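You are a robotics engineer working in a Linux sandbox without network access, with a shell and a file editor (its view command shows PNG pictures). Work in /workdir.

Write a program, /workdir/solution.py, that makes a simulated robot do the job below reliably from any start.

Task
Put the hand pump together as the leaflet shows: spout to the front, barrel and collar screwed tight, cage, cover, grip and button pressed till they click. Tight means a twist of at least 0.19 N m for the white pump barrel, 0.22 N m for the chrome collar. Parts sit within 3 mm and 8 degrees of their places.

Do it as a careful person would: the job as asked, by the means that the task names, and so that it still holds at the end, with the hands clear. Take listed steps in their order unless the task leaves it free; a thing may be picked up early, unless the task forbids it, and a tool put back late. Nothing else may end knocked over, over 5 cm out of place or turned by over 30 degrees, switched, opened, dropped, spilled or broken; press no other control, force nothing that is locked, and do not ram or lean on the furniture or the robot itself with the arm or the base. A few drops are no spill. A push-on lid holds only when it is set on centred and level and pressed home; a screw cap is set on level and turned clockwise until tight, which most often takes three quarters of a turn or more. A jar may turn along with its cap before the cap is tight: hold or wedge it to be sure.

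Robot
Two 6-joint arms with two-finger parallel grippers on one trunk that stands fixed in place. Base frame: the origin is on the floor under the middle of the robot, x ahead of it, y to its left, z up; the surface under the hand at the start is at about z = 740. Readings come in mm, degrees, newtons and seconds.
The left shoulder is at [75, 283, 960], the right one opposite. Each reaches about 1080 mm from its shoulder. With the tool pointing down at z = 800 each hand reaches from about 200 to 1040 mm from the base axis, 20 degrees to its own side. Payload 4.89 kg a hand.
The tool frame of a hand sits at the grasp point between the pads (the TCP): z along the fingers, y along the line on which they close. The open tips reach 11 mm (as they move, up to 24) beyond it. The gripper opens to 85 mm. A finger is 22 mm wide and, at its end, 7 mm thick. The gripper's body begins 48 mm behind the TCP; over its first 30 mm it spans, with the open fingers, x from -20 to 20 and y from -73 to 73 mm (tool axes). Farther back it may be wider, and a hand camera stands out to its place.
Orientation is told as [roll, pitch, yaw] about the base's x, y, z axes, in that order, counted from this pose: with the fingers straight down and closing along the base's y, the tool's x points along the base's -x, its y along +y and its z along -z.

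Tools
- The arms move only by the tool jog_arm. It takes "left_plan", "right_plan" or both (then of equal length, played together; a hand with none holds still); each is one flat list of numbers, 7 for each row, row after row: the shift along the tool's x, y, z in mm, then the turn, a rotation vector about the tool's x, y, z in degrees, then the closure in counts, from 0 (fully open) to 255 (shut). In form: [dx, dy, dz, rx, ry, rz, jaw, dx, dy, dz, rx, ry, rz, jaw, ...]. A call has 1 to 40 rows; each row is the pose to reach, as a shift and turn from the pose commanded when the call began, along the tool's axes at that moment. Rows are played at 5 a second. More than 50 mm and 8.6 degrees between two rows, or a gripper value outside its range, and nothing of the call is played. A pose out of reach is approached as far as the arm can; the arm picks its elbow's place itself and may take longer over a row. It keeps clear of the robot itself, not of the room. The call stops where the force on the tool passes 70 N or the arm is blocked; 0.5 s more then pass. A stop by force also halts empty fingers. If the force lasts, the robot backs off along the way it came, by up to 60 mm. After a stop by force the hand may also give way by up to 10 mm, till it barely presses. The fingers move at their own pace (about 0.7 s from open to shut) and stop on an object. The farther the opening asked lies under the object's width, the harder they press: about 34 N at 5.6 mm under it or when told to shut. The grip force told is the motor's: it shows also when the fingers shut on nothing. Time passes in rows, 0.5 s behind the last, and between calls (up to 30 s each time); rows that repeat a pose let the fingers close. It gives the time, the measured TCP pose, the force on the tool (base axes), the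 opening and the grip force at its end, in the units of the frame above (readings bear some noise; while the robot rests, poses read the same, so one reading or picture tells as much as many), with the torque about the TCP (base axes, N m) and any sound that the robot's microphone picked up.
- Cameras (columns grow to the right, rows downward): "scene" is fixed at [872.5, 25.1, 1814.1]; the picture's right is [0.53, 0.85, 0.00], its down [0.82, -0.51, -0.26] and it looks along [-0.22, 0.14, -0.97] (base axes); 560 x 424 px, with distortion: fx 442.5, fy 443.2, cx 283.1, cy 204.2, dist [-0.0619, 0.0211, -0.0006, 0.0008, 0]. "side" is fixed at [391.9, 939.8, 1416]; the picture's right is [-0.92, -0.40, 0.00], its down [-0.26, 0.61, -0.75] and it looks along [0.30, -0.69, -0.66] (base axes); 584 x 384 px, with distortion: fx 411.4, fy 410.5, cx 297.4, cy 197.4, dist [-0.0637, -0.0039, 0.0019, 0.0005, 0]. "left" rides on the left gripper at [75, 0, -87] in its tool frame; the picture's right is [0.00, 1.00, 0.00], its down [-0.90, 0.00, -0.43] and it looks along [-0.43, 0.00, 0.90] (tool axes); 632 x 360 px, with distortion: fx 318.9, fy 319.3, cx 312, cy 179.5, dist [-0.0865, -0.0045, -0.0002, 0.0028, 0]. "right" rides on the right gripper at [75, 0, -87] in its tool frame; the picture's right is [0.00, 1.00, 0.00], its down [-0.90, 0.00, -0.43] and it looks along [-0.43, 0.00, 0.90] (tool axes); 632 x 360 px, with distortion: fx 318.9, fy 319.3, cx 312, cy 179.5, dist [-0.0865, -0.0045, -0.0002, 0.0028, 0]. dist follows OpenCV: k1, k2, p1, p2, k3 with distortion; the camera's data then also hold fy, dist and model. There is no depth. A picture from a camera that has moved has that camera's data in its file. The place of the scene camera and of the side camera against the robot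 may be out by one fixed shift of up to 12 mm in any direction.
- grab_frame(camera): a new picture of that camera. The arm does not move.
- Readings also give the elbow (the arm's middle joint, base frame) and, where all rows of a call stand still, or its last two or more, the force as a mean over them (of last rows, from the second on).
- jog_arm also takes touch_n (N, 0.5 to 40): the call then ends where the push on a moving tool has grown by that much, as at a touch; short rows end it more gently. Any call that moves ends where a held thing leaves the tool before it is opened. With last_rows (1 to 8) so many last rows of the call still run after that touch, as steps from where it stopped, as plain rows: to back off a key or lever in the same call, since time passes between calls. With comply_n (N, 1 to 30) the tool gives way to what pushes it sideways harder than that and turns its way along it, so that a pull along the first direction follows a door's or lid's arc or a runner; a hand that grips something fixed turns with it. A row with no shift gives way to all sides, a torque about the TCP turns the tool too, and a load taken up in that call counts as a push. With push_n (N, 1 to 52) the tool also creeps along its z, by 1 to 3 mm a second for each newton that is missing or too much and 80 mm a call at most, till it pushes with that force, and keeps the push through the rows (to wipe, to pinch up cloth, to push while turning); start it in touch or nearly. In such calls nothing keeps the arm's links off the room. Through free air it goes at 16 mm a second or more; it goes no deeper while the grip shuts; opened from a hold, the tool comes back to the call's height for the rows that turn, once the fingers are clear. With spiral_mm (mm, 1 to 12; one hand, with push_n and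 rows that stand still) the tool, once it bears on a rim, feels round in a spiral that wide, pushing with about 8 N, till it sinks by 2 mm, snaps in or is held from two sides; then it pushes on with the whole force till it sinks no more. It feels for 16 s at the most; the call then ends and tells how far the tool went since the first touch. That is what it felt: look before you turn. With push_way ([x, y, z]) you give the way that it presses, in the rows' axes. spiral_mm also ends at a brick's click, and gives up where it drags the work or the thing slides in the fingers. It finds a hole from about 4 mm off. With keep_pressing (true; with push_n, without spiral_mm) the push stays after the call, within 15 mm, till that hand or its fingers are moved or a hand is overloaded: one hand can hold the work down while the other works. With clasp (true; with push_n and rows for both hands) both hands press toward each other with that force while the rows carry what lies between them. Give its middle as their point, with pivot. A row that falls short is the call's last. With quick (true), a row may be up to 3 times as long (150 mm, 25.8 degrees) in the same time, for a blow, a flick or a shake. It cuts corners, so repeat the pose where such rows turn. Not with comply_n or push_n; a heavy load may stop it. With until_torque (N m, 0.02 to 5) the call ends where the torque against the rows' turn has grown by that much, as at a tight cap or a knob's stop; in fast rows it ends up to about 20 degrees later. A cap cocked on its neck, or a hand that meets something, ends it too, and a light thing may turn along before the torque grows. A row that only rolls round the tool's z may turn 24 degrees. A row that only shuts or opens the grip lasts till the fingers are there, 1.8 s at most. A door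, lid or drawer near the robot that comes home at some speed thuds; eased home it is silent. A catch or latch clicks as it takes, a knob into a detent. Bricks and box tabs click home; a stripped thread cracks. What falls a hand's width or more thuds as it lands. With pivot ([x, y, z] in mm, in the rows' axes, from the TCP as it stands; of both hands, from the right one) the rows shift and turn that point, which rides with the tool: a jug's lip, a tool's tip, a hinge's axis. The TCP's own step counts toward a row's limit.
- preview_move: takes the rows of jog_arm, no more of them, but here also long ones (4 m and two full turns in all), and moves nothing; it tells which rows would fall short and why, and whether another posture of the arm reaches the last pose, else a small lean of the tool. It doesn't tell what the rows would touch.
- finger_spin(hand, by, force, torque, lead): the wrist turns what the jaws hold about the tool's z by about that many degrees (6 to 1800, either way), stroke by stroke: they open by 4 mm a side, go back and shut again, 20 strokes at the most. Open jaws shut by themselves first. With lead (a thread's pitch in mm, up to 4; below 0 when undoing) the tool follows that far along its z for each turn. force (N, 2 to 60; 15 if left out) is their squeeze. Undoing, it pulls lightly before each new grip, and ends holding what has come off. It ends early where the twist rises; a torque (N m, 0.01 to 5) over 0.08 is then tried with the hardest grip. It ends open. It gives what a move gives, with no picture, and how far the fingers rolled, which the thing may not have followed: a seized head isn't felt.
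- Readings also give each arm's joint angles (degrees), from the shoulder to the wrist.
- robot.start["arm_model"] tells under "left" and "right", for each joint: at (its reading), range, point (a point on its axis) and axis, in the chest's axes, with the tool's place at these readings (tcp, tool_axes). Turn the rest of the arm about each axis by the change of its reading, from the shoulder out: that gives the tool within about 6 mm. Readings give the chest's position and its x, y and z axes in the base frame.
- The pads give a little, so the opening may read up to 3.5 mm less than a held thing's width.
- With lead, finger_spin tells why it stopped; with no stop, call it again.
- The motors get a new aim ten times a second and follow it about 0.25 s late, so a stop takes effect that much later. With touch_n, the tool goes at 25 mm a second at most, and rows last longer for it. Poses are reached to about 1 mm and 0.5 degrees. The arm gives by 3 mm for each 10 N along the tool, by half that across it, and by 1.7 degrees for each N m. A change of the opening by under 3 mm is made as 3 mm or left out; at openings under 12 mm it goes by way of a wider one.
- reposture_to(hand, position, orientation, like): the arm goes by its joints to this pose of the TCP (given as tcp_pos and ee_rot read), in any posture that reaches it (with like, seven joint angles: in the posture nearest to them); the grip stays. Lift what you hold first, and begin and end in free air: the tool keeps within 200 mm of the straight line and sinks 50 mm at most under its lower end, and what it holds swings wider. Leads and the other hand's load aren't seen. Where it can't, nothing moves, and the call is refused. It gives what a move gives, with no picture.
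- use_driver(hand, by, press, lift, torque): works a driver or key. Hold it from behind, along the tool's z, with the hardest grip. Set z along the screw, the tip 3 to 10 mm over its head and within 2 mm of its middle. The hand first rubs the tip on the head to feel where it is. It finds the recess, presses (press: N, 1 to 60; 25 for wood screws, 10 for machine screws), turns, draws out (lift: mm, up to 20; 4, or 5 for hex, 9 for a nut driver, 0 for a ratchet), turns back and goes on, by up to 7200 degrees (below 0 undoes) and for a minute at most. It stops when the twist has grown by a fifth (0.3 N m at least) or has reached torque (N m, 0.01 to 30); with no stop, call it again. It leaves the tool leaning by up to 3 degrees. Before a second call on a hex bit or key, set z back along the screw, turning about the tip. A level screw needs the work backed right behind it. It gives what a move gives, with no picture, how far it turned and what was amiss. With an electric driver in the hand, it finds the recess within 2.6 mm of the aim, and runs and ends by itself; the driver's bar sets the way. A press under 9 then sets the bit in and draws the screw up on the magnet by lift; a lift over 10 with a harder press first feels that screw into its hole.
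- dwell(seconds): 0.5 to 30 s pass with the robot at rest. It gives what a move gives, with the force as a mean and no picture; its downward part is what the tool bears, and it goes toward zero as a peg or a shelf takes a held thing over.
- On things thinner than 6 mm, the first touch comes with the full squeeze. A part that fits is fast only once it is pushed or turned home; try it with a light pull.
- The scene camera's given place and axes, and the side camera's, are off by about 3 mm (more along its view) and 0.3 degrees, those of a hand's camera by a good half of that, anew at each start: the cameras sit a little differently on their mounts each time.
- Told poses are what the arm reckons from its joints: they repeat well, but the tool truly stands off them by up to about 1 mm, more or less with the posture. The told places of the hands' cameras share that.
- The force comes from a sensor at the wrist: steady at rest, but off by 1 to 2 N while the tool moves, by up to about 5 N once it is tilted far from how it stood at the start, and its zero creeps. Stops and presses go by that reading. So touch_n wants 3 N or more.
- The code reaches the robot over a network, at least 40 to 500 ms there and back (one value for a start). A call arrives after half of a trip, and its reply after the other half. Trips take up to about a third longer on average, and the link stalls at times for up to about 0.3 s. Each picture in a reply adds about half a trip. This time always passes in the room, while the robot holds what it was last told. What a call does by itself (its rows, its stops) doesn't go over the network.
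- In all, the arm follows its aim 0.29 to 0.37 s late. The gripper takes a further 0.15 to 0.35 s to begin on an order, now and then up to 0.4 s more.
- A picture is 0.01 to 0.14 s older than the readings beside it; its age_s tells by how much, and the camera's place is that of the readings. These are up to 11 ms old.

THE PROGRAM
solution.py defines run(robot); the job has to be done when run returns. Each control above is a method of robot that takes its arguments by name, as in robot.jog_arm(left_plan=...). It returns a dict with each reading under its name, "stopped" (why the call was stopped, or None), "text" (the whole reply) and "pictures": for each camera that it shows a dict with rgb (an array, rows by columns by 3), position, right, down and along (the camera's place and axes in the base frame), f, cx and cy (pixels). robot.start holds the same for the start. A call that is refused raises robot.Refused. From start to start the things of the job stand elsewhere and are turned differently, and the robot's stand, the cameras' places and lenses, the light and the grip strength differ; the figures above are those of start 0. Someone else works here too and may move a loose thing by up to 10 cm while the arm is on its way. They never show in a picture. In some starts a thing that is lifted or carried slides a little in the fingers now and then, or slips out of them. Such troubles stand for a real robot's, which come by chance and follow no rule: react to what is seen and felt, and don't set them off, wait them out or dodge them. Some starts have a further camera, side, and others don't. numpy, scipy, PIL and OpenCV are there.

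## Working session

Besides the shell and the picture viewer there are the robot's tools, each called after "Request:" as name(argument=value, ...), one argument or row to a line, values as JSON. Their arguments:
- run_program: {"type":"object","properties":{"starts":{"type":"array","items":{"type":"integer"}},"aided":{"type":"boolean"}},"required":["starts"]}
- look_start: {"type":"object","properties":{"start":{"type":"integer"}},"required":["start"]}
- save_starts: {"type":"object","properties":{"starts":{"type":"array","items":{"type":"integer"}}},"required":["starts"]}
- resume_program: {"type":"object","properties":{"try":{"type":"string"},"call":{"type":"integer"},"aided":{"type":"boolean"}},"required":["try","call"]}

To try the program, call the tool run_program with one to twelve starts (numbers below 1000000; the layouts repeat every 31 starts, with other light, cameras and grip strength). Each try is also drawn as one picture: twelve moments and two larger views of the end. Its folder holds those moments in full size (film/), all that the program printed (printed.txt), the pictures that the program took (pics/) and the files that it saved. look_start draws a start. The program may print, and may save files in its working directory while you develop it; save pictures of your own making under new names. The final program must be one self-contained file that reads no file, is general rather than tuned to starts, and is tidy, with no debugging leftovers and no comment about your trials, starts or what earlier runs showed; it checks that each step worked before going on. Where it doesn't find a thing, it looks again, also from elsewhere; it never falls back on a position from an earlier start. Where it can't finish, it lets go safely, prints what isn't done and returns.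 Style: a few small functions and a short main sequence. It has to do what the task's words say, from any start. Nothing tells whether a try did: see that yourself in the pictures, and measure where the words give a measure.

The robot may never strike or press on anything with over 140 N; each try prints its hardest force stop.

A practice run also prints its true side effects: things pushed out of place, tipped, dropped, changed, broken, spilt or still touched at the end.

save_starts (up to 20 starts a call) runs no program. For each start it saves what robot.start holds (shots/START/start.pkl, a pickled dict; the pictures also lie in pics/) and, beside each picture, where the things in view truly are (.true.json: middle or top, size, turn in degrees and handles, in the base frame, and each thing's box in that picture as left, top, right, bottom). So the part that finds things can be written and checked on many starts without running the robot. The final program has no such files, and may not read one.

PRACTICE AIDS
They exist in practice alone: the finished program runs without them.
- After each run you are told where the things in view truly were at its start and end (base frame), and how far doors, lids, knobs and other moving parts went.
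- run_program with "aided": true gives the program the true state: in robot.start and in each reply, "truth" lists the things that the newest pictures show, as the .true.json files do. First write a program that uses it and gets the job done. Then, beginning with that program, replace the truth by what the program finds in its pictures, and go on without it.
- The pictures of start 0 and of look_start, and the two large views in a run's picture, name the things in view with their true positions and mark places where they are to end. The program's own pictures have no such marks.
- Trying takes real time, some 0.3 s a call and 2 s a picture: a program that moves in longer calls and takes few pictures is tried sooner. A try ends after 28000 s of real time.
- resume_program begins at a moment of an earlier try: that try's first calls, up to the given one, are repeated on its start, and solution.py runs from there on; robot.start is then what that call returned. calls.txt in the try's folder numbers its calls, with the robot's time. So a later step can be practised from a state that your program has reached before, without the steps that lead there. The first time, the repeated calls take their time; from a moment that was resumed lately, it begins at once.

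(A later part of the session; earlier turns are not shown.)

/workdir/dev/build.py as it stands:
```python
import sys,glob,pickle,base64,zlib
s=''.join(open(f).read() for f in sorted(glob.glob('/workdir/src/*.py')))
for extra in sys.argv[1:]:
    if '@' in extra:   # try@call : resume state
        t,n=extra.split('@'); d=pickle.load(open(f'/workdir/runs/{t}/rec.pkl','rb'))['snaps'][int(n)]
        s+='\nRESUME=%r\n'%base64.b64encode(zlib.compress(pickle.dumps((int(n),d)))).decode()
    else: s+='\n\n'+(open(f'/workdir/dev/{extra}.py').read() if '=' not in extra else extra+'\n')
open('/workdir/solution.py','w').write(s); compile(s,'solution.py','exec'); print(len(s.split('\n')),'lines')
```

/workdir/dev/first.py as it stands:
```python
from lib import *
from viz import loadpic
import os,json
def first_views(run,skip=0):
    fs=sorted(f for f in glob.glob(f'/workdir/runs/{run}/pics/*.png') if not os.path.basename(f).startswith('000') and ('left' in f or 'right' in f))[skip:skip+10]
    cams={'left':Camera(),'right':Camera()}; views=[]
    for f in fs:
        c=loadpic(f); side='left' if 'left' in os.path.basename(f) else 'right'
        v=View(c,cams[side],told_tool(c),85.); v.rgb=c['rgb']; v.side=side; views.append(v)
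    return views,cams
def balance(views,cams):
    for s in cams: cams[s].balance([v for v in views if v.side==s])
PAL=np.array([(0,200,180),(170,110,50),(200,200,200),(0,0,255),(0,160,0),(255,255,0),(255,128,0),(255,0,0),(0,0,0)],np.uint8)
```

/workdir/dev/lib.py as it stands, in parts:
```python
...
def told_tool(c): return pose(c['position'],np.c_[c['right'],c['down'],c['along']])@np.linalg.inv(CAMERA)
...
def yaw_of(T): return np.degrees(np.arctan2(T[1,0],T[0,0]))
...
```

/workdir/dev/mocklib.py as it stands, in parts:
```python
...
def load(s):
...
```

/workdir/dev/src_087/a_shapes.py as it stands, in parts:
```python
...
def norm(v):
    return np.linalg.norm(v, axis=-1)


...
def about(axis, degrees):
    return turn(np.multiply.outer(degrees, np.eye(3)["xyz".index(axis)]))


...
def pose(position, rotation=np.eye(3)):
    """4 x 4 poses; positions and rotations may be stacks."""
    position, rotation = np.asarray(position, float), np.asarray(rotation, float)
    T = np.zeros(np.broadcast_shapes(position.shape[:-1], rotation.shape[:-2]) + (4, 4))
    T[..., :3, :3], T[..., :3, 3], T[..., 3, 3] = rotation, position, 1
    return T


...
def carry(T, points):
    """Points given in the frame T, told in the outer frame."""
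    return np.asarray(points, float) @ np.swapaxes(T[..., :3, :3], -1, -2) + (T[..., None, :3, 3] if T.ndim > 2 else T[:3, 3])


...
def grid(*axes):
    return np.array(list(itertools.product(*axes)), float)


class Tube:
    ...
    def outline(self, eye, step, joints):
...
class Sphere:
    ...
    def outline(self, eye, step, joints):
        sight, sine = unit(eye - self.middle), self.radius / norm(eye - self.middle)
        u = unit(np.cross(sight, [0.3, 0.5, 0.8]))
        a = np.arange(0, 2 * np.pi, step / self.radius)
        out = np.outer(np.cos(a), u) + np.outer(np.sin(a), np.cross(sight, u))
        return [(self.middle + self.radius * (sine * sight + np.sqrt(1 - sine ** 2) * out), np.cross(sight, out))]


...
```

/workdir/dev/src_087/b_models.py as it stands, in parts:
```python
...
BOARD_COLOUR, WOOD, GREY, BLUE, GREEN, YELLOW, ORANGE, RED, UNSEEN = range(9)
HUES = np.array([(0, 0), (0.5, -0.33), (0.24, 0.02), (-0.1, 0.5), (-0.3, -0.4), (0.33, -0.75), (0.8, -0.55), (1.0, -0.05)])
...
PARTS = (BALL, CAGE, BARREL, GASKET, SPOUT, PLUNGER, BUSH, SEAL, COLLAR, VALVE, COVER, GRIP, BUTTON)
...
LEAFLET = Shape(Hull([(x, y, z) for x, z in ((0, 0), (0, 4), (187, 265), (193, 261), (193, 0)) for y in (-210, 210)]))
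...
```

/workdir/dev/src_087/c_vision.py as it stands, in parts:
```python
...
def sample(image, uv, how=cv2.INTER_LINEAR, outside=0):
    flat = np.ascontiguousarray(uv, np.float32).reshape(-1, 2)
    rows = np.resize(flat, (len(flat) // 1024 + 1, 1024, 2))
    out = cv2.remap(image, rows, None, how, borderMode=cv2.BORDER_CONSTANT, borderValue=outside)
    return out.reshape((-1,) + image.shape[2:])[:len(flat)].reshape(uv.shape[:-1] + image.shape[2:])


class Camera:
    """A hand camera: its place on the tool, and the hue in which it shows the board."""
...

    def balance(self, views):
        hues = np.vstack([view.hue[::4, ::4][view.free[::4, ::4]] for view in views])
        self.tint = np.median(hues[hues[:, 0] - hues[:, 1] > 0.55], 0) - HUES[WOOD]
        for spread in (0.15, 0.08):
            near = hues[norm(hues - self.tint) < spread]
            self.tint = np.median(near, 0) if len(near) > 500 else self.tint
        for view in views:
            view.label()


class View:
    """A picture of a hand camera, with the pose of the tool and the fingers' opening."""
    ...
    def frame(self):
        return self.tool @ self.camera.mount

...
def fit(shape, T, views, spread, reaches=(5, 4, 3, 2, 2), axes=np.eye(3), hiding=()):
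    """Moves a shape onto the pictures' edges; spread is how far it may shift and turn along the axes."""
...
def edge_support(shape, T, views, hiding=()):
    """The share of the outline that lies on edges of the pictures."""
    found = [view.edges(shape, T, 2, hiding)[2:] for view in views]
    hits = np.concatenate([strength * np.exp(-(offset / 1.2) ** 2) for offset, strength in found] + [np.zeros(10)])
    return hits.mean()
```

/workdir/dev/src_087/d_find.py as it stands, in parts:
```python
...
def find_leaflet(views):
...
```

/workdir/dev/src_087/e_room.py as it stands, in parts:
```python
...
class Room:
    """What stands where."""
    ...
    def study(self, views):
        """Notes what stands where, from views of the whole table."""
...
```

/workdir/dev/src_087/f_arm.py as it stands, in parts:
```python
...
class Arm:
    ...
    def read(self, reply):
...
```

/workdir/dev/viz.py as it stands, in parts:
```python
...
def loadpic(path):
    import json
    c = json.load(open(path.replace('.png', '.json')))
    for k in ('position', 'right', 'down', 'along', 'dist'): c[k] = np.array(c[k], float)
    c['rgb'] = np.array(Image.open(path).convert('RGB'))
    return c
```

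View /tmp/s.png

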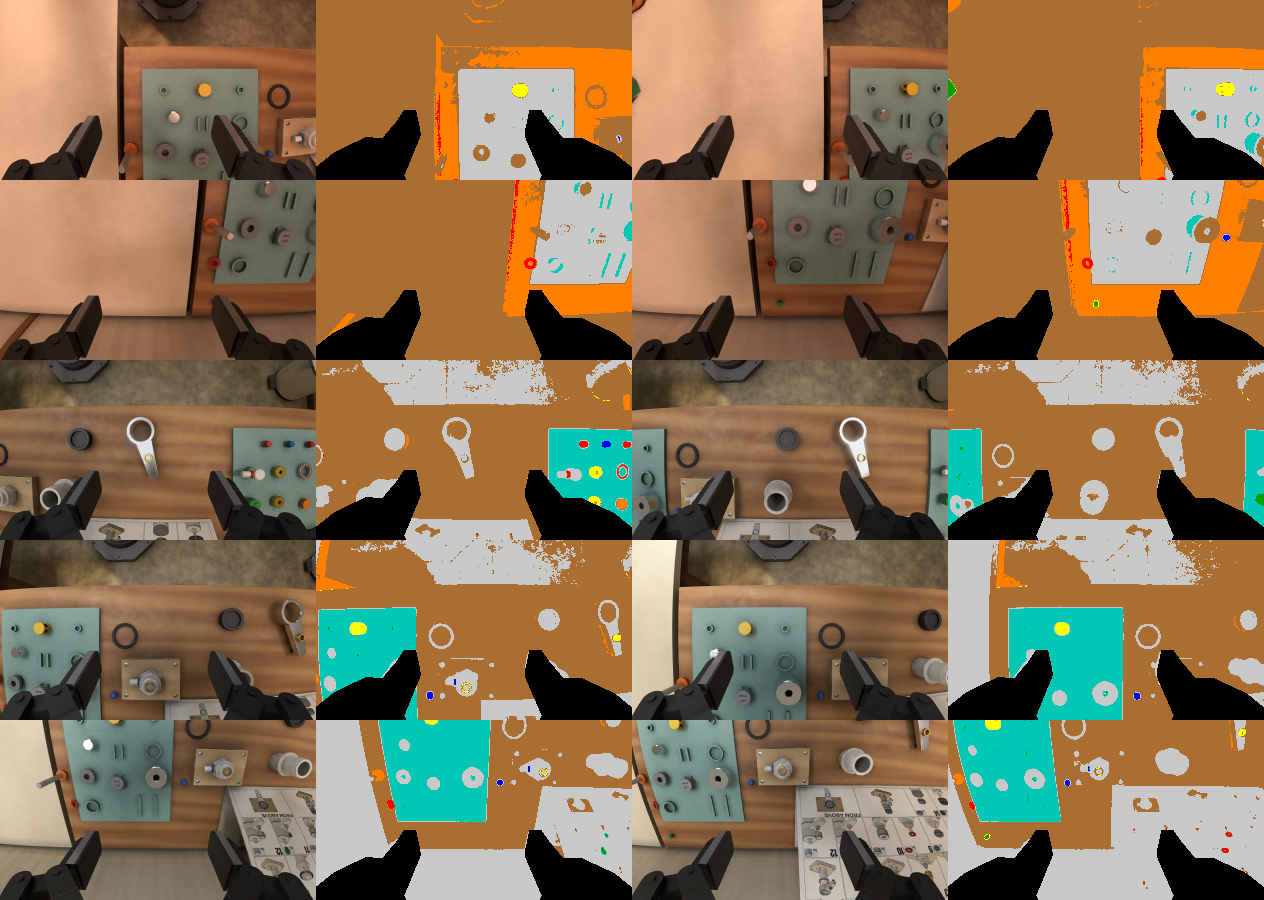

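```bash
cd /workdir && cat > /tmp/b.py <<'EOF'
import sys; sys.path.insert(0,'/workdir/dev')
from first import *
out={}
seen=set()
for r in sorted(os.listdir('runs'),reverse=True):
    if '_start' not in r or int(r[:3])<28: continue
    s=r.split('start')[1]
    if s in seen: continue
    try: views,cams=first_views(r)
    except Exception as e: print(r,e); continue
    if [v.side for v in views]!=['right']*4+['left']*6 or abs(views[0].frame[2,3]-1080)>60: continue
    seen.add(s)
    balance(views,cams)
    for side in cams:
        own=[v for v in views if v.side==side]
        out[r,side]=(np.vstack([v.hue[::4,::4][v.free[::4,::4]] for v in own]).astype(np.float32),cams[side].tint)
pickle.dump(out,open('/tmp/hues.pkl','wb')); print(len(out))
EOF
time python3 /tmp/b.py
```

```text
286
real	1m2.913s
user	0m55.458s
sys	0m4.089s
```

```bash
cd /workdir && cat > /tmp/c.py <<'EOF'
import sys; sys.path.insert(0,'/workdir/dev')
from first import *
H=pickle.load(open('/tmp/hues.pkl','rb'))
def new(hues,dbg=False):
    options=grid(*[np.arange(-0.9,0.9,0.02)]*2)
    edges=np.arange(-1.5,1.5,0.02)
    counts=cv2.GaussianBlur(np.histogram2d(*hues.T,[edges,edges])[0].astype(np.float32),(0,0),2.5)
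    dens=lambda h: sample(counts,((h-edges[0]-0.01)/0.02)[:,::-1])
    sc=dens(options)*dens(options+HUES[WOOD])
    tint=options[np.argmax(sc)]
    far=norm(options-tint)>0.2
    ratio=sc[far].max()/sc.max(); t0=tint
    for spread in (0.15,0.08):
        near=hues[norm(hues-tint)<spread]
        tint=np.median(near,0) if len(near)>500 else tint
    return tint,t0,ratio
def old(hues):
    tint=np.median(hues[hues[:,0]-hues[:,1]>0.55],0)-HUES[WOOD]
    for spread in (0.15,0.08):
        near=hues[norm(hues-tint)<spread]
        tint=np.median(near,0) if len(near)>500 else tint
    return tint
rows=[]
for k,(h,t) in H.items():
    n,t0,ratio=new(h); rows.append((norm(n-t),k,t,n,t0,ratio))
rows.sort(key=lambda r:-r[0])
for r in rows[:8]: print(r)
print('ratios'); 
for r in sorted(rows,key=lambda r:-r[5])[:6]: print(r)
N=np.array([r[3] for r in rows]); print('tints',N.mean(0),N.std(0),N.min(0),N.max(0)); D=np.array([r[3]-r[4] for r in rows]); print('refine',D.mean(0),D.std(0),abs(D).max(0))
print('extreme'); 
for r in sorted(rows,key=lambda r:-norm(r[3]-N.mean(0)))[:14]: print(r[1],r[3])
EOF
python3 /tmp/c.py
```

```text
(np.float64(0.23818019469896975), ('088_start2096', 'right'), array([-0.16,  0.02]), array([ 0.01, -0.15], dtype=float32), array([ 0.02, -0.16]), np.float32(0.062055197))
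(np.float32(0.00015230227), ('087_start2084', 'left'), array([-0.13, -0.15], dtype=float32), array([-0.13, -0.15], dtype=float32), array([-0.12, -0.14]), np.float32(0.012139133))
(np.float32(7.20892e-05), ('052_start2030', 'right'), array([-0.09, -0.18], dtype=float32), array([-0.09, -0.18], dtype=float32), array([-0.1 , -0.18]), np.float32(0.045220464))
(np.float32(5.8808735e-05), ('049_start2021', 'left'), array([-0.19, -0.12], dtype=float32), array([-0.19, -0.12], dtype=float32), array([-0.16, -0.14]), np.float32(0.015898714))
(np.float32(5.123559e-05), ('043_start120', 'left'), array([-0.12, -0.19], dtype=float32), array([-0.12, -0.19], dtype=float32), array([-0.12, -0.18]), np.float32(0.0069461586))
(np.float32(4.3392836e-05), ('043_start120', 'right'), array([-0.08, -0.21], dtype=float32), array([-0.08, -0.21], dtype=float32), array([-0.06, -0.22]), np.float32(0.016063765))
(np.float32(3.9101375e-05), ('085_start2083', 'left'), array([-0.21, -0.13], dtype=float32), array([-0.21, -0.13], dtype=float32), array([-0.18, -0.14]), np.float32(0.02759239))
(np.float32(3.188932e-05), ('032_start11', 'right'), array([-0.21, -0.07], dtype=float32), array([-0.21, -0.07], dtype=float32), array([-0.2 , -0.08]), np.float32(0.024413168))
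ratios
(np.float32(5.1467496e-06), ('037_start121', 'right'), array([-0.13, -0.14], dtype=float32), array([-0.13, -0.14], dtype=float32), array([-0.12, -0.14]), np.float32(0.20012413))
(np.float32(2.230584e-05), ('043_start1015', 'right'), array([-0.2 , -0.11], dtype=float32), array([-0.2 , -0.11], dtype=float32), array([-0.18, -0.12]), np.float32(0.13413668))
(np.float32(1.559046e-05), ('084_start2069', 'right'), array([-0.18, -0.13], dtype=float32), array([-0.18, -0.13], dtype=float32), array([-0.16, -0.14]), np.float32(0.12953591))
(np.float32(4.2649613e-06), ('052_start2026', 'right'), array([-0.14, -0.12], dtype=float32), array([-0.14, -0.12], dtype=float32), array([-0.12, -0.14]), np.float32(0.12401587))
(np.float32(5.228928e-06), ('083_start14', 'right'), array([-0.11, -0.12], dtype=float32), array([-0.11, -0.12], dtype=float32), array([-0.1 , -0.12]), np.float32(0.11882877))
(np.float32(4.586073e-06), ('070_start2059', 'right'), array([-0.14, -0.14], dtype=float32), array([-0.14, -0.14], dtype=float32), array([-0.12, -0.16]), np.float32(0.08765124))
tints [-0.16 -0.11] [0.04 0.04] [-0.29 -0.22] [ 0.01 -0.01]
refine [-0.01  0.  ] [0.01 0.01] [0.03 0.03]
extreme
('088_start2096', 'right') [ 0.01 -0.15]
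('085_start2080', 'left') [-0.29 -0.02]
('070_start2054', 'left') [-0.02 -0.18]
('069_start2052', 'right') [-0.28 -0.05]
('043_start120', 'right') [-0.08 -0.21]
('071_start2068', 'left') [-0.08 -0.2 ]
('086_start20', 'right') [-0.25 -0.04]
('083_start25', 'right') [-0.12 -0.22]
('056_start2038', 'right') [-0.07 -0.18]
('056_start2032', 'right') [-0.06 -0.17]
('082_start2', 'right') [-0.22 -0.02]
('085_start2087', 'left') [-0.06 -0.17]
('070_start2057', 'right') [-0.09 -0.2 ]
('056_start2035', 'right') [-0.08 -0.18]
```

```bash
cd /workdir && python3 - <<'EOF'
p='src/c_vision.py'; s=open(p).read()
old='''    def balance(self, views):
        hues = np.vstack([view.hue[::4, ::4][view.free[::4, ::4]] for view in views])
        self.tint = np.median(hues[hues[:, 0] - hues[:, 1] > 0.55], 0) - HUES[WOOD]
'''
new='''    def balance(self, views):
        """Finds the colour cast from the commonest pair of hues that differ as those of board and wood do."""
        hues, step = np.vstack([view.hue[::4, ::4][view.free[::4, ::4]] for view in views]), 0.02
        bins = np.arange(-1.5, 1.5, step)
        counts = cv2.GaussianBlur(np.histogram2d(*hues.T, [bins, bins])[0], (0, 0), 2.5)
        pairs = counts * np.roll(counts, -np.round(HUES[WOOD] / step).astype(int), (0, 1))
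        self.tint = bins[np.array(np.unravel_index(pairs.argmax(), pairs.shape))] + step / 2
'''
assert old in s; open(p,'w').write(s.replace(old,new))
EOF
cat > /tmp/d.py <<'EOF'
import sys; sys.path.insert(0,'/workdir/dev')
from first import *
H=pickle.load(open('/tmp/hues.pkl','rb'))
class V:
    def __init__(s,h): s.hue=np.repeat(np.repeat(h[:,None],1,1),4,0); s.free=np.ones(s.hue.shape[:2],bool)
    def label(s): pass
worst=0
for k,(h,t) in H.items():
    for cast in ((0,0),(0.3,-0.25),(-0.3,0.3)):
        c=Camera(); c.balance([V(h+np.float32(cast))]); e=norm(c.tint-t-cast)
        if e>0.005: print(k,cast,c.tint,t)
views,cams=first_views('088_start2096'); balance(views,cams)
room=Room(); t=time.time(); room.study(views); print(time.time()-t)
print(room.base[:3,3],room.board[:3,3])
for p in PARTS: print(p.name, carry(room.parts[p],p.shape.middle) if p in room.parts else None)
EOF
python3 /tmp/d.py
```

```text
('088_start2096', 'right') (0, 0) [ 0.01 -0.15] [-0.16  0.02]
('088_start2096', 'right') (0.3, -0.25) [ 0.31 -0.4 ] [-0.16  0.02]
('088_start2096', 'right') (-0.3, 0.3) [-0.29  0.15] [-0.16  0.02]
13.369114637374878
[795.73 227.4  740.05] [795.84  -7.96 739.91]
ball [833.31 147.32 748.27]
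cage [690.67  -7.98 758.44]
barrel [777.31 379.17 784.88]
gasket [706.63 171.17 741.49]
spout [688.22 536.52 757.57]
plunger [ 813.69 -158.4   790.57]
bush [816.85 -86.11 756.03]
seal [ 892.8  -140.67  749.09]
collar [815.18  79.6  764.25]
valve [ 996.88 -124.15  749.16]
cover [743.91 -68.41 760.03]
grip [671.4  395.56 750.27]
button [830.73 -12.6  761.46]
```

```bash
cd /workdir && python3 dev/build.py && cp solution.py dev/final_089.py && rm -rf dev/src_089 && cp -r src dev/src_089 && diff dev/final_087.py solution.py
```

```text
1836 lines
325,326c325,330
<         hues = np.vstack([view.hue[::4, ::4][view.free[::4, ::4]] for view in views])
<         self.tint = np.median(hues[hues[:, 0] - hues[:, 1] > 0.55], 0) - HUES[WOOD]
---
>         """Finds the colour cast from the commonest pair of hues that differ as those of board and wood do."""
>         hues, step = np.vstack([view.hue[::4, ::4][view.free[::4, ::4]] for view in views]), 0.02
>         bins = np.arange(-1.5, 1.5, step)
>         counts = cv2.GaussianBlur(np.histogram2d(*hues.T, [bins, bins])[0], (0, 0), 2.5)
>         pairs = counts * np.roll(counts, -np.round(HUES[WOOD] / step).astype(int), (0, 1))
>         self.tint = bins[np.array(np.unravel_index(pairs.argmax(), pairs.shape))] + step / 2
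```

Request:
run_program(
  starts=[2096,2100,2101,2102,2103,2104,2105,2106],
)

```text
start 2096: the program ran to its end; ended at 1369 s after 554 calls; force stops 0; side effects: none; picture: runs/089_start2096/film.png
truly, at the start (base frame, mm): blue valve ball middle [832.0, 150.0, 748.0], turned -52.0 degrees; black gasket middle [705.0, 174.0, 742.0], turned -14.0 degrees; chrome spout middle [687.0, 540.0, 758.0], turned 106.0 degrees; green outlet valve middle [994.0, -121.0, 749.0], turned -113.0 degrees; orange plunger middle [812.0, -155.0, 789.0], turned 156.0 degrees; grey guide bush middle [814.0, -83.0, 756.0], turned 27.0 degrees; red rod seal middle [891.0, -137.0, 748.0], turned 121.0 degrees; yellow ball cage middle [689.0, -5.0, 759.0], turned -90.0 degrees; white pump barrel middle [776.0, 382.0, 785.0], turned -60.0 degrees; chrome valve cover middle [742.0, -66.0, 759.0], turned -99.0 degrees; chrome collar middle [813.0, 82.0, 765.0], turned -67.0 degrees; black ribbed grip middle [670.0, 399.0, 750.0], turned -53.0 degrees; grey grip button middle [829.0, -10.0, 763.0], turned -90.0 degrees; small draining board middle [794.0, -5.0, 750.0], turned -90.0 degrees; hand pump leaflet middle [938.0, 470.0, 873.0], turned -90.0 degrees
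truly, at the end (base frame, mm): blue valve ball middle [794.0, 230.0, 809.0], turned 6.0 degrees; black gasket middle [794.0, 231.0, 837.0], turned -26.0 degrees; chrome spout middle [760.0, 230.0, 857.0], turned -89.0 degrees; orange plunger middle [795.0, 230.0, 871.0], turned 174.0 degrees; grey guide bush middle [794.0, 230.0, 881.0], turned 46.0 degrees; yellow ball cage middle [794.0, 230.0, 811.0], turned -72.0 degrees; white pump barrel middle [794.0, 230.0, 835.0], turned -74.0 degrees; chrome valve cover middle [738.0, 230.0, 879.0], turned -78.0 degrees; chrome collar middle [794.0, 230.0, 884.0], turned -74.0 degrees; black ribbed grip middle [795.0, 230.0, 918.0], turned -65.0 degrees; grey grip button middle [795.0, 230.0, 929.0], turned -72.0 degrees; white hose elbow middle [739.0, 750.0, 769.0], turned -90.0 degrees; red outlet valve middle [679.0, 795.0, 758.0], turned -90.0 degrees
The barrel is tight at 0.79 N m.
The collar is tight at 0.58 N m.
The pump is put together.

start 2100: the program ran to its end; ended at 1151 s after 479 calls; force stops 0; side effects: none; picture: runs/089_start2100/film.png
truly, at the start (base frame, mm): blue valve ball middle [604.0, 410.0, 748.0], turned 90.0 degrees; black gasket middle [935.0, -2.0, 742.0], turned 82.0 degrees; chrome spout middle [689.0, 607.0, 758.0], turned -94.0 degrees; green outlet valve middle [781.0, -44.0, 757.0], turned -126.0 degrees; orange plunger middle [856.0, 268.0, 789.0], turned 107.0 degrees; grey guide bush middle [942.0, 175.0, 748.0], turned -77.0 degrees; red rod seal middle [631.0, -84.0, 750.0], turned -95.0 degrees; yellow ball cage middle [613.0, 38.0, 759.0], turned -90.0 degrees; white pump barrel middle [717.0, 468.0, 785.0], turned -87.0 degrees; chrome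 valve cover middle [696.0, -65.0, 759.0], turned -133.0 degrees; chrome collar middle [748.0, 113.0, 765.0], turned -90.0 degrees; black ribbed grip middle [605.0, 489.0, 750.0], turned -75.0 degrees; grey grip button middle [731.0, 26.0, 761.0], turned 38.0 degrees; hand pump leaflet middle [889.0, 527.0, 873.0], turned -92.0 degrees; small draining board middle [718.0, 38.0, 750.0], turned -90.0 degrees
truly, at the end (base frame, mm): blue valve ball middle [744.0, 280.0, 809.0], turned 83.0 degrees; black gasket middle [745.0, 281.0, 837.0], turned 75.0 degrees; chrome spout middle [710.0, 280.0, 857.0], turned -90.0 degrees; green outlet valve middle [688.0, 279.0, 876.0], turned -105.0 degrees; orange plunger middle [745.0, 280.0, 871.0], turned 107.0 degrees; grey guide bush middle [744.0, 280.0, 881.0], turned -69.0 degrees; red rod seal middle [744.0, 280.0, 892.0], turned -63.0 degrees; yellow ball cage middle [744.0, 280.0, 811.0], turned -60.0 degrees; white pump barrel middle [744.0, 280.0, 835.0], turned -102.0 degrees; chrome valve cover middle [688.0, 280.0, 879.0], turned -103.0 degrees; chrome collar middle [744.0, 280.0, 884.0], turned -105.0 degrees; black ribbed grip middle [745.0, 280.0, 918.0], turned -97.0 degrees; grey grip button middle [745.0, 280.0, 929.0], turned 20.0 degrees; white hose elbow middle [689.0, 799.0, 769.0], turned -90.0 degrees; hand pump leaflet middle [889.0, 545.0, 873.0], turned -88.0 degrees; red outlet valve middle [629.0, 845.0, 758.0], turned -90.0 degrees
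The barrel is tight at 0.56 N m.
The collar is tight at 0.55 N m.
The pump is put together.

start 2101: the program ran to its end; ended at 1365 s after 583 calls; force stops 0; side effects: none; picture: runs/089_start2101/film.png
truly, at the start (base frame, mm): blue valve ball middle [910.0, -158.0, 756.0], turned -153.0 degrees; black gasket middle [886.0, 124.0, 742.0], turned -103.0 degrees; chrome spout middle [700.0, 573.0, 758.0], turned 25.0 degrees; green outlet valve middle [975.0, -14.0, 749.0], turned 80.0 degrees; orange plunger middle [999.0, -163.0, 789.0], turned 64.0 degrees; grey guide bush middle [700.0, 112.0, 748.0], turned -175.0 degrees; red rod seal middle [777.0, 256.0, 742.0], turned -75.0 degrees; yellow ball cage middle [661.0, -61.0, 759.0], turned -92.0 degrees; white pump barrel middle [686.0, 224.0, 785.0], turned -121.0 degrees; chrome valve cover middle [728.0, -121.0, 759.0], turned -30.0 degrees; chrome collar middle [799.0, 9.0, 765.0], turned -92.0 degrees; black ribbed grip middle [718.0, 452.0, 750.0], turned -122.0 degrees; grey grip button middle [788.0, -87.0, 761.0], turned 92.0 degrees; small draining board middle [766.0, -65.0, 750.0], turned -92.0 degrees
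truly, at the end (base frame, mm): black gasket middle [794.0, 180.0, 837.0], turned -48.0 degrees; chrome spout middle [759.0, 180.0, 857.0], turned -89.0 degrees; orange plunger middle [794.0, 180.0, 871.0], turned 99.0 degrees; grey guide bush middle [794.0, 180.0, 881.0], turned 153.0 degrees; red rod seal middle [794.0, 180.0, 892.0], turned -30.0 degrees; yellow ball cage middle [794.0, 180.0, 811.0], turned -65.0 degrees; white pump barrel middle [794.0, 180.0, 835.0], turned -112.0 degrees; chrome valve cover middle [738.0, 180.0, 879.0], turned 1.0 degrees; chrome collar middle [794.0, 180.0, 884.0], turned -113.0 degrees; black ribbed grip middle [794.0, 180.0, 918.0], turned -140.0 degrees; grey grip button middle [794.0, 180.0, 929.0], turned 170.0 degrees; red outlet valve middle [679.0, 745.0, 758.0], turned -90.0 degrees; white hose elbow middle [739.0, 699.0, 769.0], turned -90.0 degrees; brass thumb nut middle [739.0, 775.0, 755.0], turned -90.0 degrees; green pressure sensor middle [804.0, 710.0, 762.0], turned -90.0 degrees
The barrel is tight at 0.67 N m.
The collar is tight at 0.47 N m.
The pump is put together.

start 2102: the program ran to its end; ended at 1730 s after 672 calls; force stops 0; side effects: none; picture: runs/089_start2102/film.png
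truly, at the start (base frame, mm): blue valve ball middle [837.0, -255.0, 756.0], turned 44.0 degrees; black gasket middle [879.0, -143.0, 750.0], turned -8.0 degrees; chrome spout middle [695.0, 364.0, 758.0], turned -63.0 degrees; green outlet valve middle [756.0, -257.0, 757.0], turned -69.0 degrees; orange plunger middle [931.0, 37.0, 789.0], turned -161.0 degrees; grey guide bush middle [937.0, -256.0, 748.0], turned -138.0 degrees; red rod seal middle [850.0, -174.0, 750.0], turned 127.0 degrees; yellow ball cage middle [634.0, -154.0, 759.0], turned -89.0 degrees; white pump barrel middle [721.0, 203.0, 767.0], turned -41.0 degrees; chrome valve cover middle [705.0, -233.0, 759.0], turned -89.0 degrees; chrome collar middle [767.0, -76.0, 765.0], turned -89.0 degrees; black ribbed grip middle [602.0, 180.0, 750.0], turned -31.0 degrees; grey grip button middle [774.0, -156.0, 763.0], turned -89.0 degrees; hand pump leaflet middle [890.0, 325.0, 873.0], turned -89.0 degrees; small draining board middle [739.0, -152.0, 750.0], turned -89.0 degrees
truly, at the end (base frame, mm): black gasket middle [745.0, 80.0, 837.0], turned 11.0 degrees; chrome spout middle [710.0, 80.0, 857.0], turned -90.0 degrees; green outlet valve middle [689.0, 80.0, 876.0], turned -34.0 degrees; orange plunger middle [745.0, 80.0, 871.0], turned -152.0 degrees; grey guide bush middle [744.0, 80.0, 881.0], turned -87.0 degrees; red rod seal middle [745.0, 80.0, 892.0], turned 157.0 degrees; yellow ball cage middle [744.0, 80.0, 811.0], turned -47.0 degrees; white pump barrel middle [744.0, 80.0, 835.0], turned -39.0 degrees; chrome valve cover middle [689.0, 80.0, 879.0], turned -52.0 degrees; chrome collar middle [744.0, 80.0, 884.0], turned -77.0 degrees; black ribbed grip middle [745.0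, 80.0, 918.0], turned -13.0 degrees; grey grip button middle [745.0, 80.0, 929.0], turned -62.0 degrees; red outlet valve middle [629.0, 645.0, 758.0], turned -90.0 degrees; white hose elbow middle [689.0, 599.0, 769.0], turned -90.0 degrees; blue inlet valve middle [629.0, 700.0, 758.0], turned -90.0 degrees; brass thumb nut middle [689.0, 675.0, 755.0], turned -90.0 degrees
The barrel is tight at 0.56 N m.
The collar is tight at 0.59 N m.
The pump is put together.

start 2103: the program ran to its end; ended at 1320 s after 566 calls; force stops 0; side effects: none; picture: runs/089_start2103/film.png
truly, at the start (base frame, mm): blue valve ball middle [678.0, 291.0, 748.0], turned 70.0 degrees; black gasket middle [962.0, 99.0, 747.0], turned -26.0 degrees; chrome spout middle [764.0, 549.0, 758.0], turned -93.0 degrees; green outlet valve middle [752.0, 156.0, 757.0], turned 123.0 degrees; orange plunger middle [715.0, 235.0, 789.0], turned 85.0 degrees; grey guide bush middle [753.0, -107.0, 748.0], turned 176.0 degrees; red rod seal middle [839.0, 184.0, 742.0], turned 15.0 degrees; yellow ball cage middle [689.0, 45.0, 759.0], turned -90.0 degrees; white pump barrel middle [774.0, 434.0, 767.0], turned -134.0 degrees; chrome valve cover middle [759.0, -35.0, 759.0], turned -90.0 degrees; chrome collar middle [824.0, 120.0, 765.0], turned -90.0 degrees; black ribbed grip middle [673.0, 412.0, 750.0], turned 148.0 degrees; grey grip button middle [812.0, 21.0, 760.0], turned -113.0 degrees
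truly, at the end (base frame, mm): blue valve ball middle [794.0, 280.0, 809.0], turned 63.0 degrees; black gasket middle [794.0, 280.0, 837.0], turned -42.0 degrees; chrome spout middle [759.0, 280.0, 857.0], turned -91.0 degrees; orange plunger middle [795.0, 280.0, 871.0], turned 78.0 degrees; grey guide bush middle [794.0, 279.0, 881.0], turned -151.0 degrees; red rod seal middle [795.0, 280.0, 892.0], turned -74.0 degrees; yellow ball cage middle [794.0, 280.0, 811.0], turned -69.0 degrees; white pump barrel middle [794.0, 280.0, 835.0], turned 51.0 degrees; chrome valve cover middle [738.0, 280.0, 879.0], turned -61.0 degrees; chrome collar middle [794.0, 280.0, 884.0], turned -102.0 degrees; black ribbed grip middle [795.0, 280.0, 918.0], turned 142.0 degrees; grey grip button middle [795.0, 280.0, 929.0], turned -13.0 degrees; white hose elbow middle [739.0, 799.0, 769.0], turned -90.0 degrees
The barrel is tight at 0.83 N m.
The collar is tight at 0.49 N m.
The pump is put together.

start 2104: the program ran to its end; ended at 1594 s after 617 calls; force stops 0; side effects: none; picture: runs/089_start2104/film.png
truly, at the start (base frame, mm): blue valve ball middle [878.0, 111.0, 748.0], turned -2.0 degrees; black gasket middle [686.0, -191.0, 750.0], turned 80.0 degrees; chrome spout middle [718.0, 485.0, 758.0], turned 44.0 degrees; green outlet valve middle [716.0, 122.0, 749.0], turned -57.0 degrees; orange plunger middle [713.0, 206.0, 789.0], turned 85.0 degrees; grey guide bush middle [726.0, -245.0, 753.0], turned -22.0 degrees; red rod seal middle [641.0, 177.0, 742.0], turned -93.0 degrees; yellow ball cage middle [730.0, -111.0, 759.0], turned -91.0 degrees; white pump barrel middle [767.0, 331.0, 767.0], turned 112.0 degrees; chrome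 valve cover middle [798.0, -192.0, 759.0], turned -91.0 degrees; chrome collar middle [866.0, -38.0, 765.0], turned -91.0 degrees; black ribbed grip middle [652.0, 315.0, 750.0], turned -150.0 degrees; grey grip button middle [870.0, -118.0, 763.0], turned -91.0 degrees; hand pump leaflet middle [938.0, 370.0, 873.0], turned -90.0 degrees; white hose elbow middle [739.0, 649.0, 769.0], turned -90.0 degrees
truly, at the end (base frame, mm): blue valve ball middle [794.0, 130.0, 809.0], turned -30.0 degrees; black gasket middle [795.0, 131.0, 837.0], turned 104.0 degrees; chrome spout middle [759.0, 130.0, 857.0], turned -91.0 degrees; green outlet valve middle [737.0, 130.0, 876.0], turned -60.0 degrees; orange plunger middle [795.0, 130.0, 871.0], turned 97.0 degrees; grey guide bush middle [794.0, 130.0, 881.0], turned 25.0 degrees; red rod seal middle [794.0, 130.0, 892.0], turned -104.0 degrees; yellow ball cage middle [794.0, 130.0, 811.0], turned -55.0 degrees; white pump barrel middle [794.0, 130.0, 835.0], turned 164.0 degrees; chrome valve cover middle [738.0, 130.0, 879.0], turned -60.0 degrees; chrome collar middle [794.0, 130.0, 884.0], turned -114.0 degrees; black ribbed grip middle [795.0, 130.0, 918.0], turned -159.0 degrees; grey grip button middle [795.0, 130.0, 929.0], turned -112.0 degrees; red outlet valve middle [679.0, 695.0, 758.0], turned -90.0 degrees; white hose elbow middle [739.0, 649.0, 769.0], turned -90.0 degrees; brass thumb nut middle [739.0, 725.0, 755.0], turned -90.0 degrees
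The barrel is tight at 0.80 N m.
The collar is tight at 0.50 N m.
The pump is put together.

start 2105: the program ran to its end; ended at 1274 s after 527 calls; force stops 0; side effects: none; picture: runs/089_start2105/film.png
truly, at the start (base frame, mm): blue valve ball middle [609.0, 4.0, 748.0], turned 84.0 degrees; black gasket middle [713.0, 324.0, 742.0], turned -108.0 degrees; chrome spout middle [718.0, 599.0, 758.0], turned -106.0 degrees; green outlet valve middle [816.0, -27.0, 757.0], turned -141.0 degrees; orange plunger middle [982.0, 57.0, 789.0], turned 24.0 degrees; grey guide bush middle [734.0, -89.0, 753.0], turned -66.0 degrees; red rod seal middle [892.0, 242.0, 742.0], turned -158.0 degrees; yellow ball cage middle [689.0, 45.0, 759.0], turned -90.0 degrees; white pump barrel middle [746.0, 426.0, 785.0], turned -99.0 degrees; chrome valve cover middle [768.0, -15.0, 759.0], turned 95.0 degrees; chrome collar middle [824.0, 120.0, 765.0], turned -90.0 degrees; black ribbed grip middle [654.0, 499.0, 750.0], turned 129.0 degrees; grey grip button middle [829.0, 40.0, 763.0], turned -90.0 degrees; small draining board middle [794.0, 45.0, 750.0], turned -90.0 degrees; hand pump leaflet middle [938.0, 523.0, 873.0], turned -87.0 degrees
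truly, at the end (base frame, mm): blue valve ball middle [794.0, 280.0, 809.0], turned 110.0 degrees; black gasket middle [794.0, 281.0, 837.0], turned -130.0 degrees; chrome spout middle [759.0, 280.0, 857.0], turned -90.0 degrees; green outlet valve middle [738.0, 279.0, 876.0], turned -123.0 degrees; orange plunger middle [795.0, 280.0, 871.0], turned 26.0 degrees; grey guide bush middle [794.0, 280.0, 881.0], turned -13.0 degrees; red rod seal middle [794.0, 280.0, 892.0], turned -177.0 degrees; yellow ball cage middle [794.0, 280.0, 811.0], turned -75.0 degrees; white pump barrel middle [794.0, 280.0, 835.0], turned -110.0 degrees; chrome valve cover middle [737.0, 280.0, 879.0], turned 109.0 degrees; chrome collar middle [794.0, 280.0, 884.0], turned -106.0 degrees; black ribbed grip middle [795.0, 280.0, 918.0], turned 106.0 degrees; grey grip button middle [795.0, 280.0, 929.0], turned -72.0 degrees; white hose elbow middle [739.0, 799.0, 769.0], turned -90.0 degrees
The barrel is tight at 0.56 N m.
The collar is tight at 0.53 N m.
The pump is put together.

start 2106: the program ran to its end; ended at 1563 s after 635 calls; force stops 0; side effects: none; picture: runs/089_start2106/film.png
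truly, at the start (base frame, mm): blue valve ball middle [673.0, 143.0, 748.0], turned -21.0 degrees; black gasket middle [973.0, -175.0, 747.0], turned 102.0 degrees; chrome spout middle [760.0, 413.0, 758.0], turned -95.0 degrees; green outlet valve middle [964.0, 19.0, 757.0], turned -122.0 degrees; orange plunger middle [940.0, -70.0, 797.0], turned -72.0 degrees; grey guide bush middle [909.0, 109.0, 748.0], turned -159.0 degrees; red rod seal middle [733.0, -217.0, 747.0], turned 71.0 degrees; yellow ball cage middle [706.0, -81.0, 759.0], turned -93.0 degrees; white pump barrel middle [780.0, 249.0, 767.0], turned 140.0 degrees; chrome valve cover middle [780.0, -141.0, 759.0], turned -156.0 degrees; chrome collar middle [862.0, -31.0, 765.0], turned -108.0 degrees; black ribbed grip middle [654.0, 311.0, 750.0], turned 109.0 degrees; grey grip button middle [867.0, -97.0, 761.0], turned -151.0 degrees; hand pump leaflet middle [938.0, 370.0, 873.0], turned -90.0 degrees
truly, at the end (base frame, mm): blue valve ball middle [794.0, 130.0, 809.0], turned -12.0 degrees; black gasket middle [794.0, 131.0, 837.0], turned 143.0 degrees; chrome spout middle [759.0, 130.0, 857.0], turned -90.0 degrees; green outlet valve middle [737.0, 130.0, 876.0], turned -116.0 degrees; orange plunger middle [795.0, 130.0, 871.0], turned -72.0 degrees; grey guide bush middle [794.0, 130.0, 881.0], turned -104.0 degrees; red rod seal middle [794.0, 130.0, 892.0], turned 79.0 degrees; yellow ball cage middle [795.0, 130.0, 811.0], turned -56.0 degrees; white pump barrel middle [794.0, 130.0, 835.0], turned 166.0 degrees; chrome valve cover middle [737.0, 130.0, 879.0], turned -133.0 degrees; chrome collar middle [794.0, 130.0, 884.0], turned -134.0 degrees; black ribbed grip middle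 [795.0, 130.0, 918.0], turned 101.0 degrees; grey grip button middle [795.0, 130.0, 929.0], turned -103.0 degrees; red outlet valve middle [679.0, 695.0, 758.0], turned -90.0 degrees; white hose elbow middle [739.0, 649.0, 769.0], turned -90.0 degrees; brass thumb nut middle [739.0, 725.0, 755.0], turned -90.0 degrees
The barrel is tight at 0.78 N m.
the seal slipped out of the fingers
The collar is tight at 0.58 N m.
The pump is put together.
```

```bash
cd /workdir && cat > /tmp/e.py <<'EOF'
import sys; sys.path.insert(0,'/workdir/dev')
from first import *
run='089_start2100'
views,cams=first_views(run); balance(views,cams)
L=find_leaflet(views); print(L[:3,3],yaw_of(L))
fs=sorted(f for f in glob.glob(f'/workdir/runs/{run}/pics/*.png') if ('left' in f or 'right' in f))
L2=L@pose([0,0,0],about('z',4.0)); 
for f in fs:
    c=loadpic(f); side='left' if 'left' in os.path.basename(f) else 'right'
    v=View(c,cams[side],told_tool(c),85.)
    if len(v.outline(LEAFLET,L,4)[0])<15: continue
    best=max(((edge_support(LEAFLET,T,[v]),k) for k,T in enumerate([fit(LEAFLET,L@pose([0,dy,0],about('z',a)),[v],(3,3,.01,.01,.01,.5),(4,3,2)) for dy,a in ((0,0),(18,4.0))])))
    print(os.path.basename(f)[:3],side[0],best[1],round(best[0],2),end=' | ')
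EOF
python3 /tmp/e.py; ls runs/089_start2100/film
```

```text
[789.45 529.13 740.  ] -1.515126627461045
000 l 0 0.67 | 000 r 1 0.39 | 014 l 0 0.61 | 016 l 0 0.64 | 019 l 0 0.61 | 021 l 0 0.51 | 023 l 0 0.55 | 026 l 0 0.58 | 029 l 0 0.54 | 031 l 0 0.37 | 037 l 0 0.5 | 039 l 0 0.51 | 042 l 0 0.28 | 073 l 0 0.62 | 075 l 0 0.65 | 077 l 0 0.62 | 080 l 0 0.53 | 082 l 0 0.56 | 084 l 0 0.58 | 087 l 0 0.52 | 092 l 0 0.38 | 103 l 0 0.42 | 131 l 0 0.35 | 145 l 0 0.51 | 147 l 1 0.14 | 151 l 0 0.35 | 153 l 0 0.41 | 161 l 0 0.41 | 203 l 0 0.38 | 223 l 0 0.74 | 226 l 0 0.25 | 229 l 0 0.04 | 231 l 0 0.68 | 239 l 1 0.21 | 250 l 1 0.21 | 252 l 1 0.18 | 256 l 1 0.26 | 258 l 1 0.22 | 265 l 1 0.42 | 276 l 1 0.05 | 283 l 0 0.06 | 291 l 1 0.42 | 319 l 1 0.42 | 346 l 1 0.43 | 358 l 1 0.41 | 363 l 1 0.61 | 389 l 1 0.38 | 391 l 1 0.38 | 410 l 1 0.3 | 435 l 1 0.37 | 453 l 1 0.55 | 463 l 1 0.42 | 487 l 1 0.42 | 515 l 1 0.5 | 00_0s.png
01_27s.png
02_76s.png
03_103s.png
04_144s.png
05_213s.png
06_270s.png
07_465s.png
08_582s.png
09_778s.png
10_1069s.png
11_1151s.png
```

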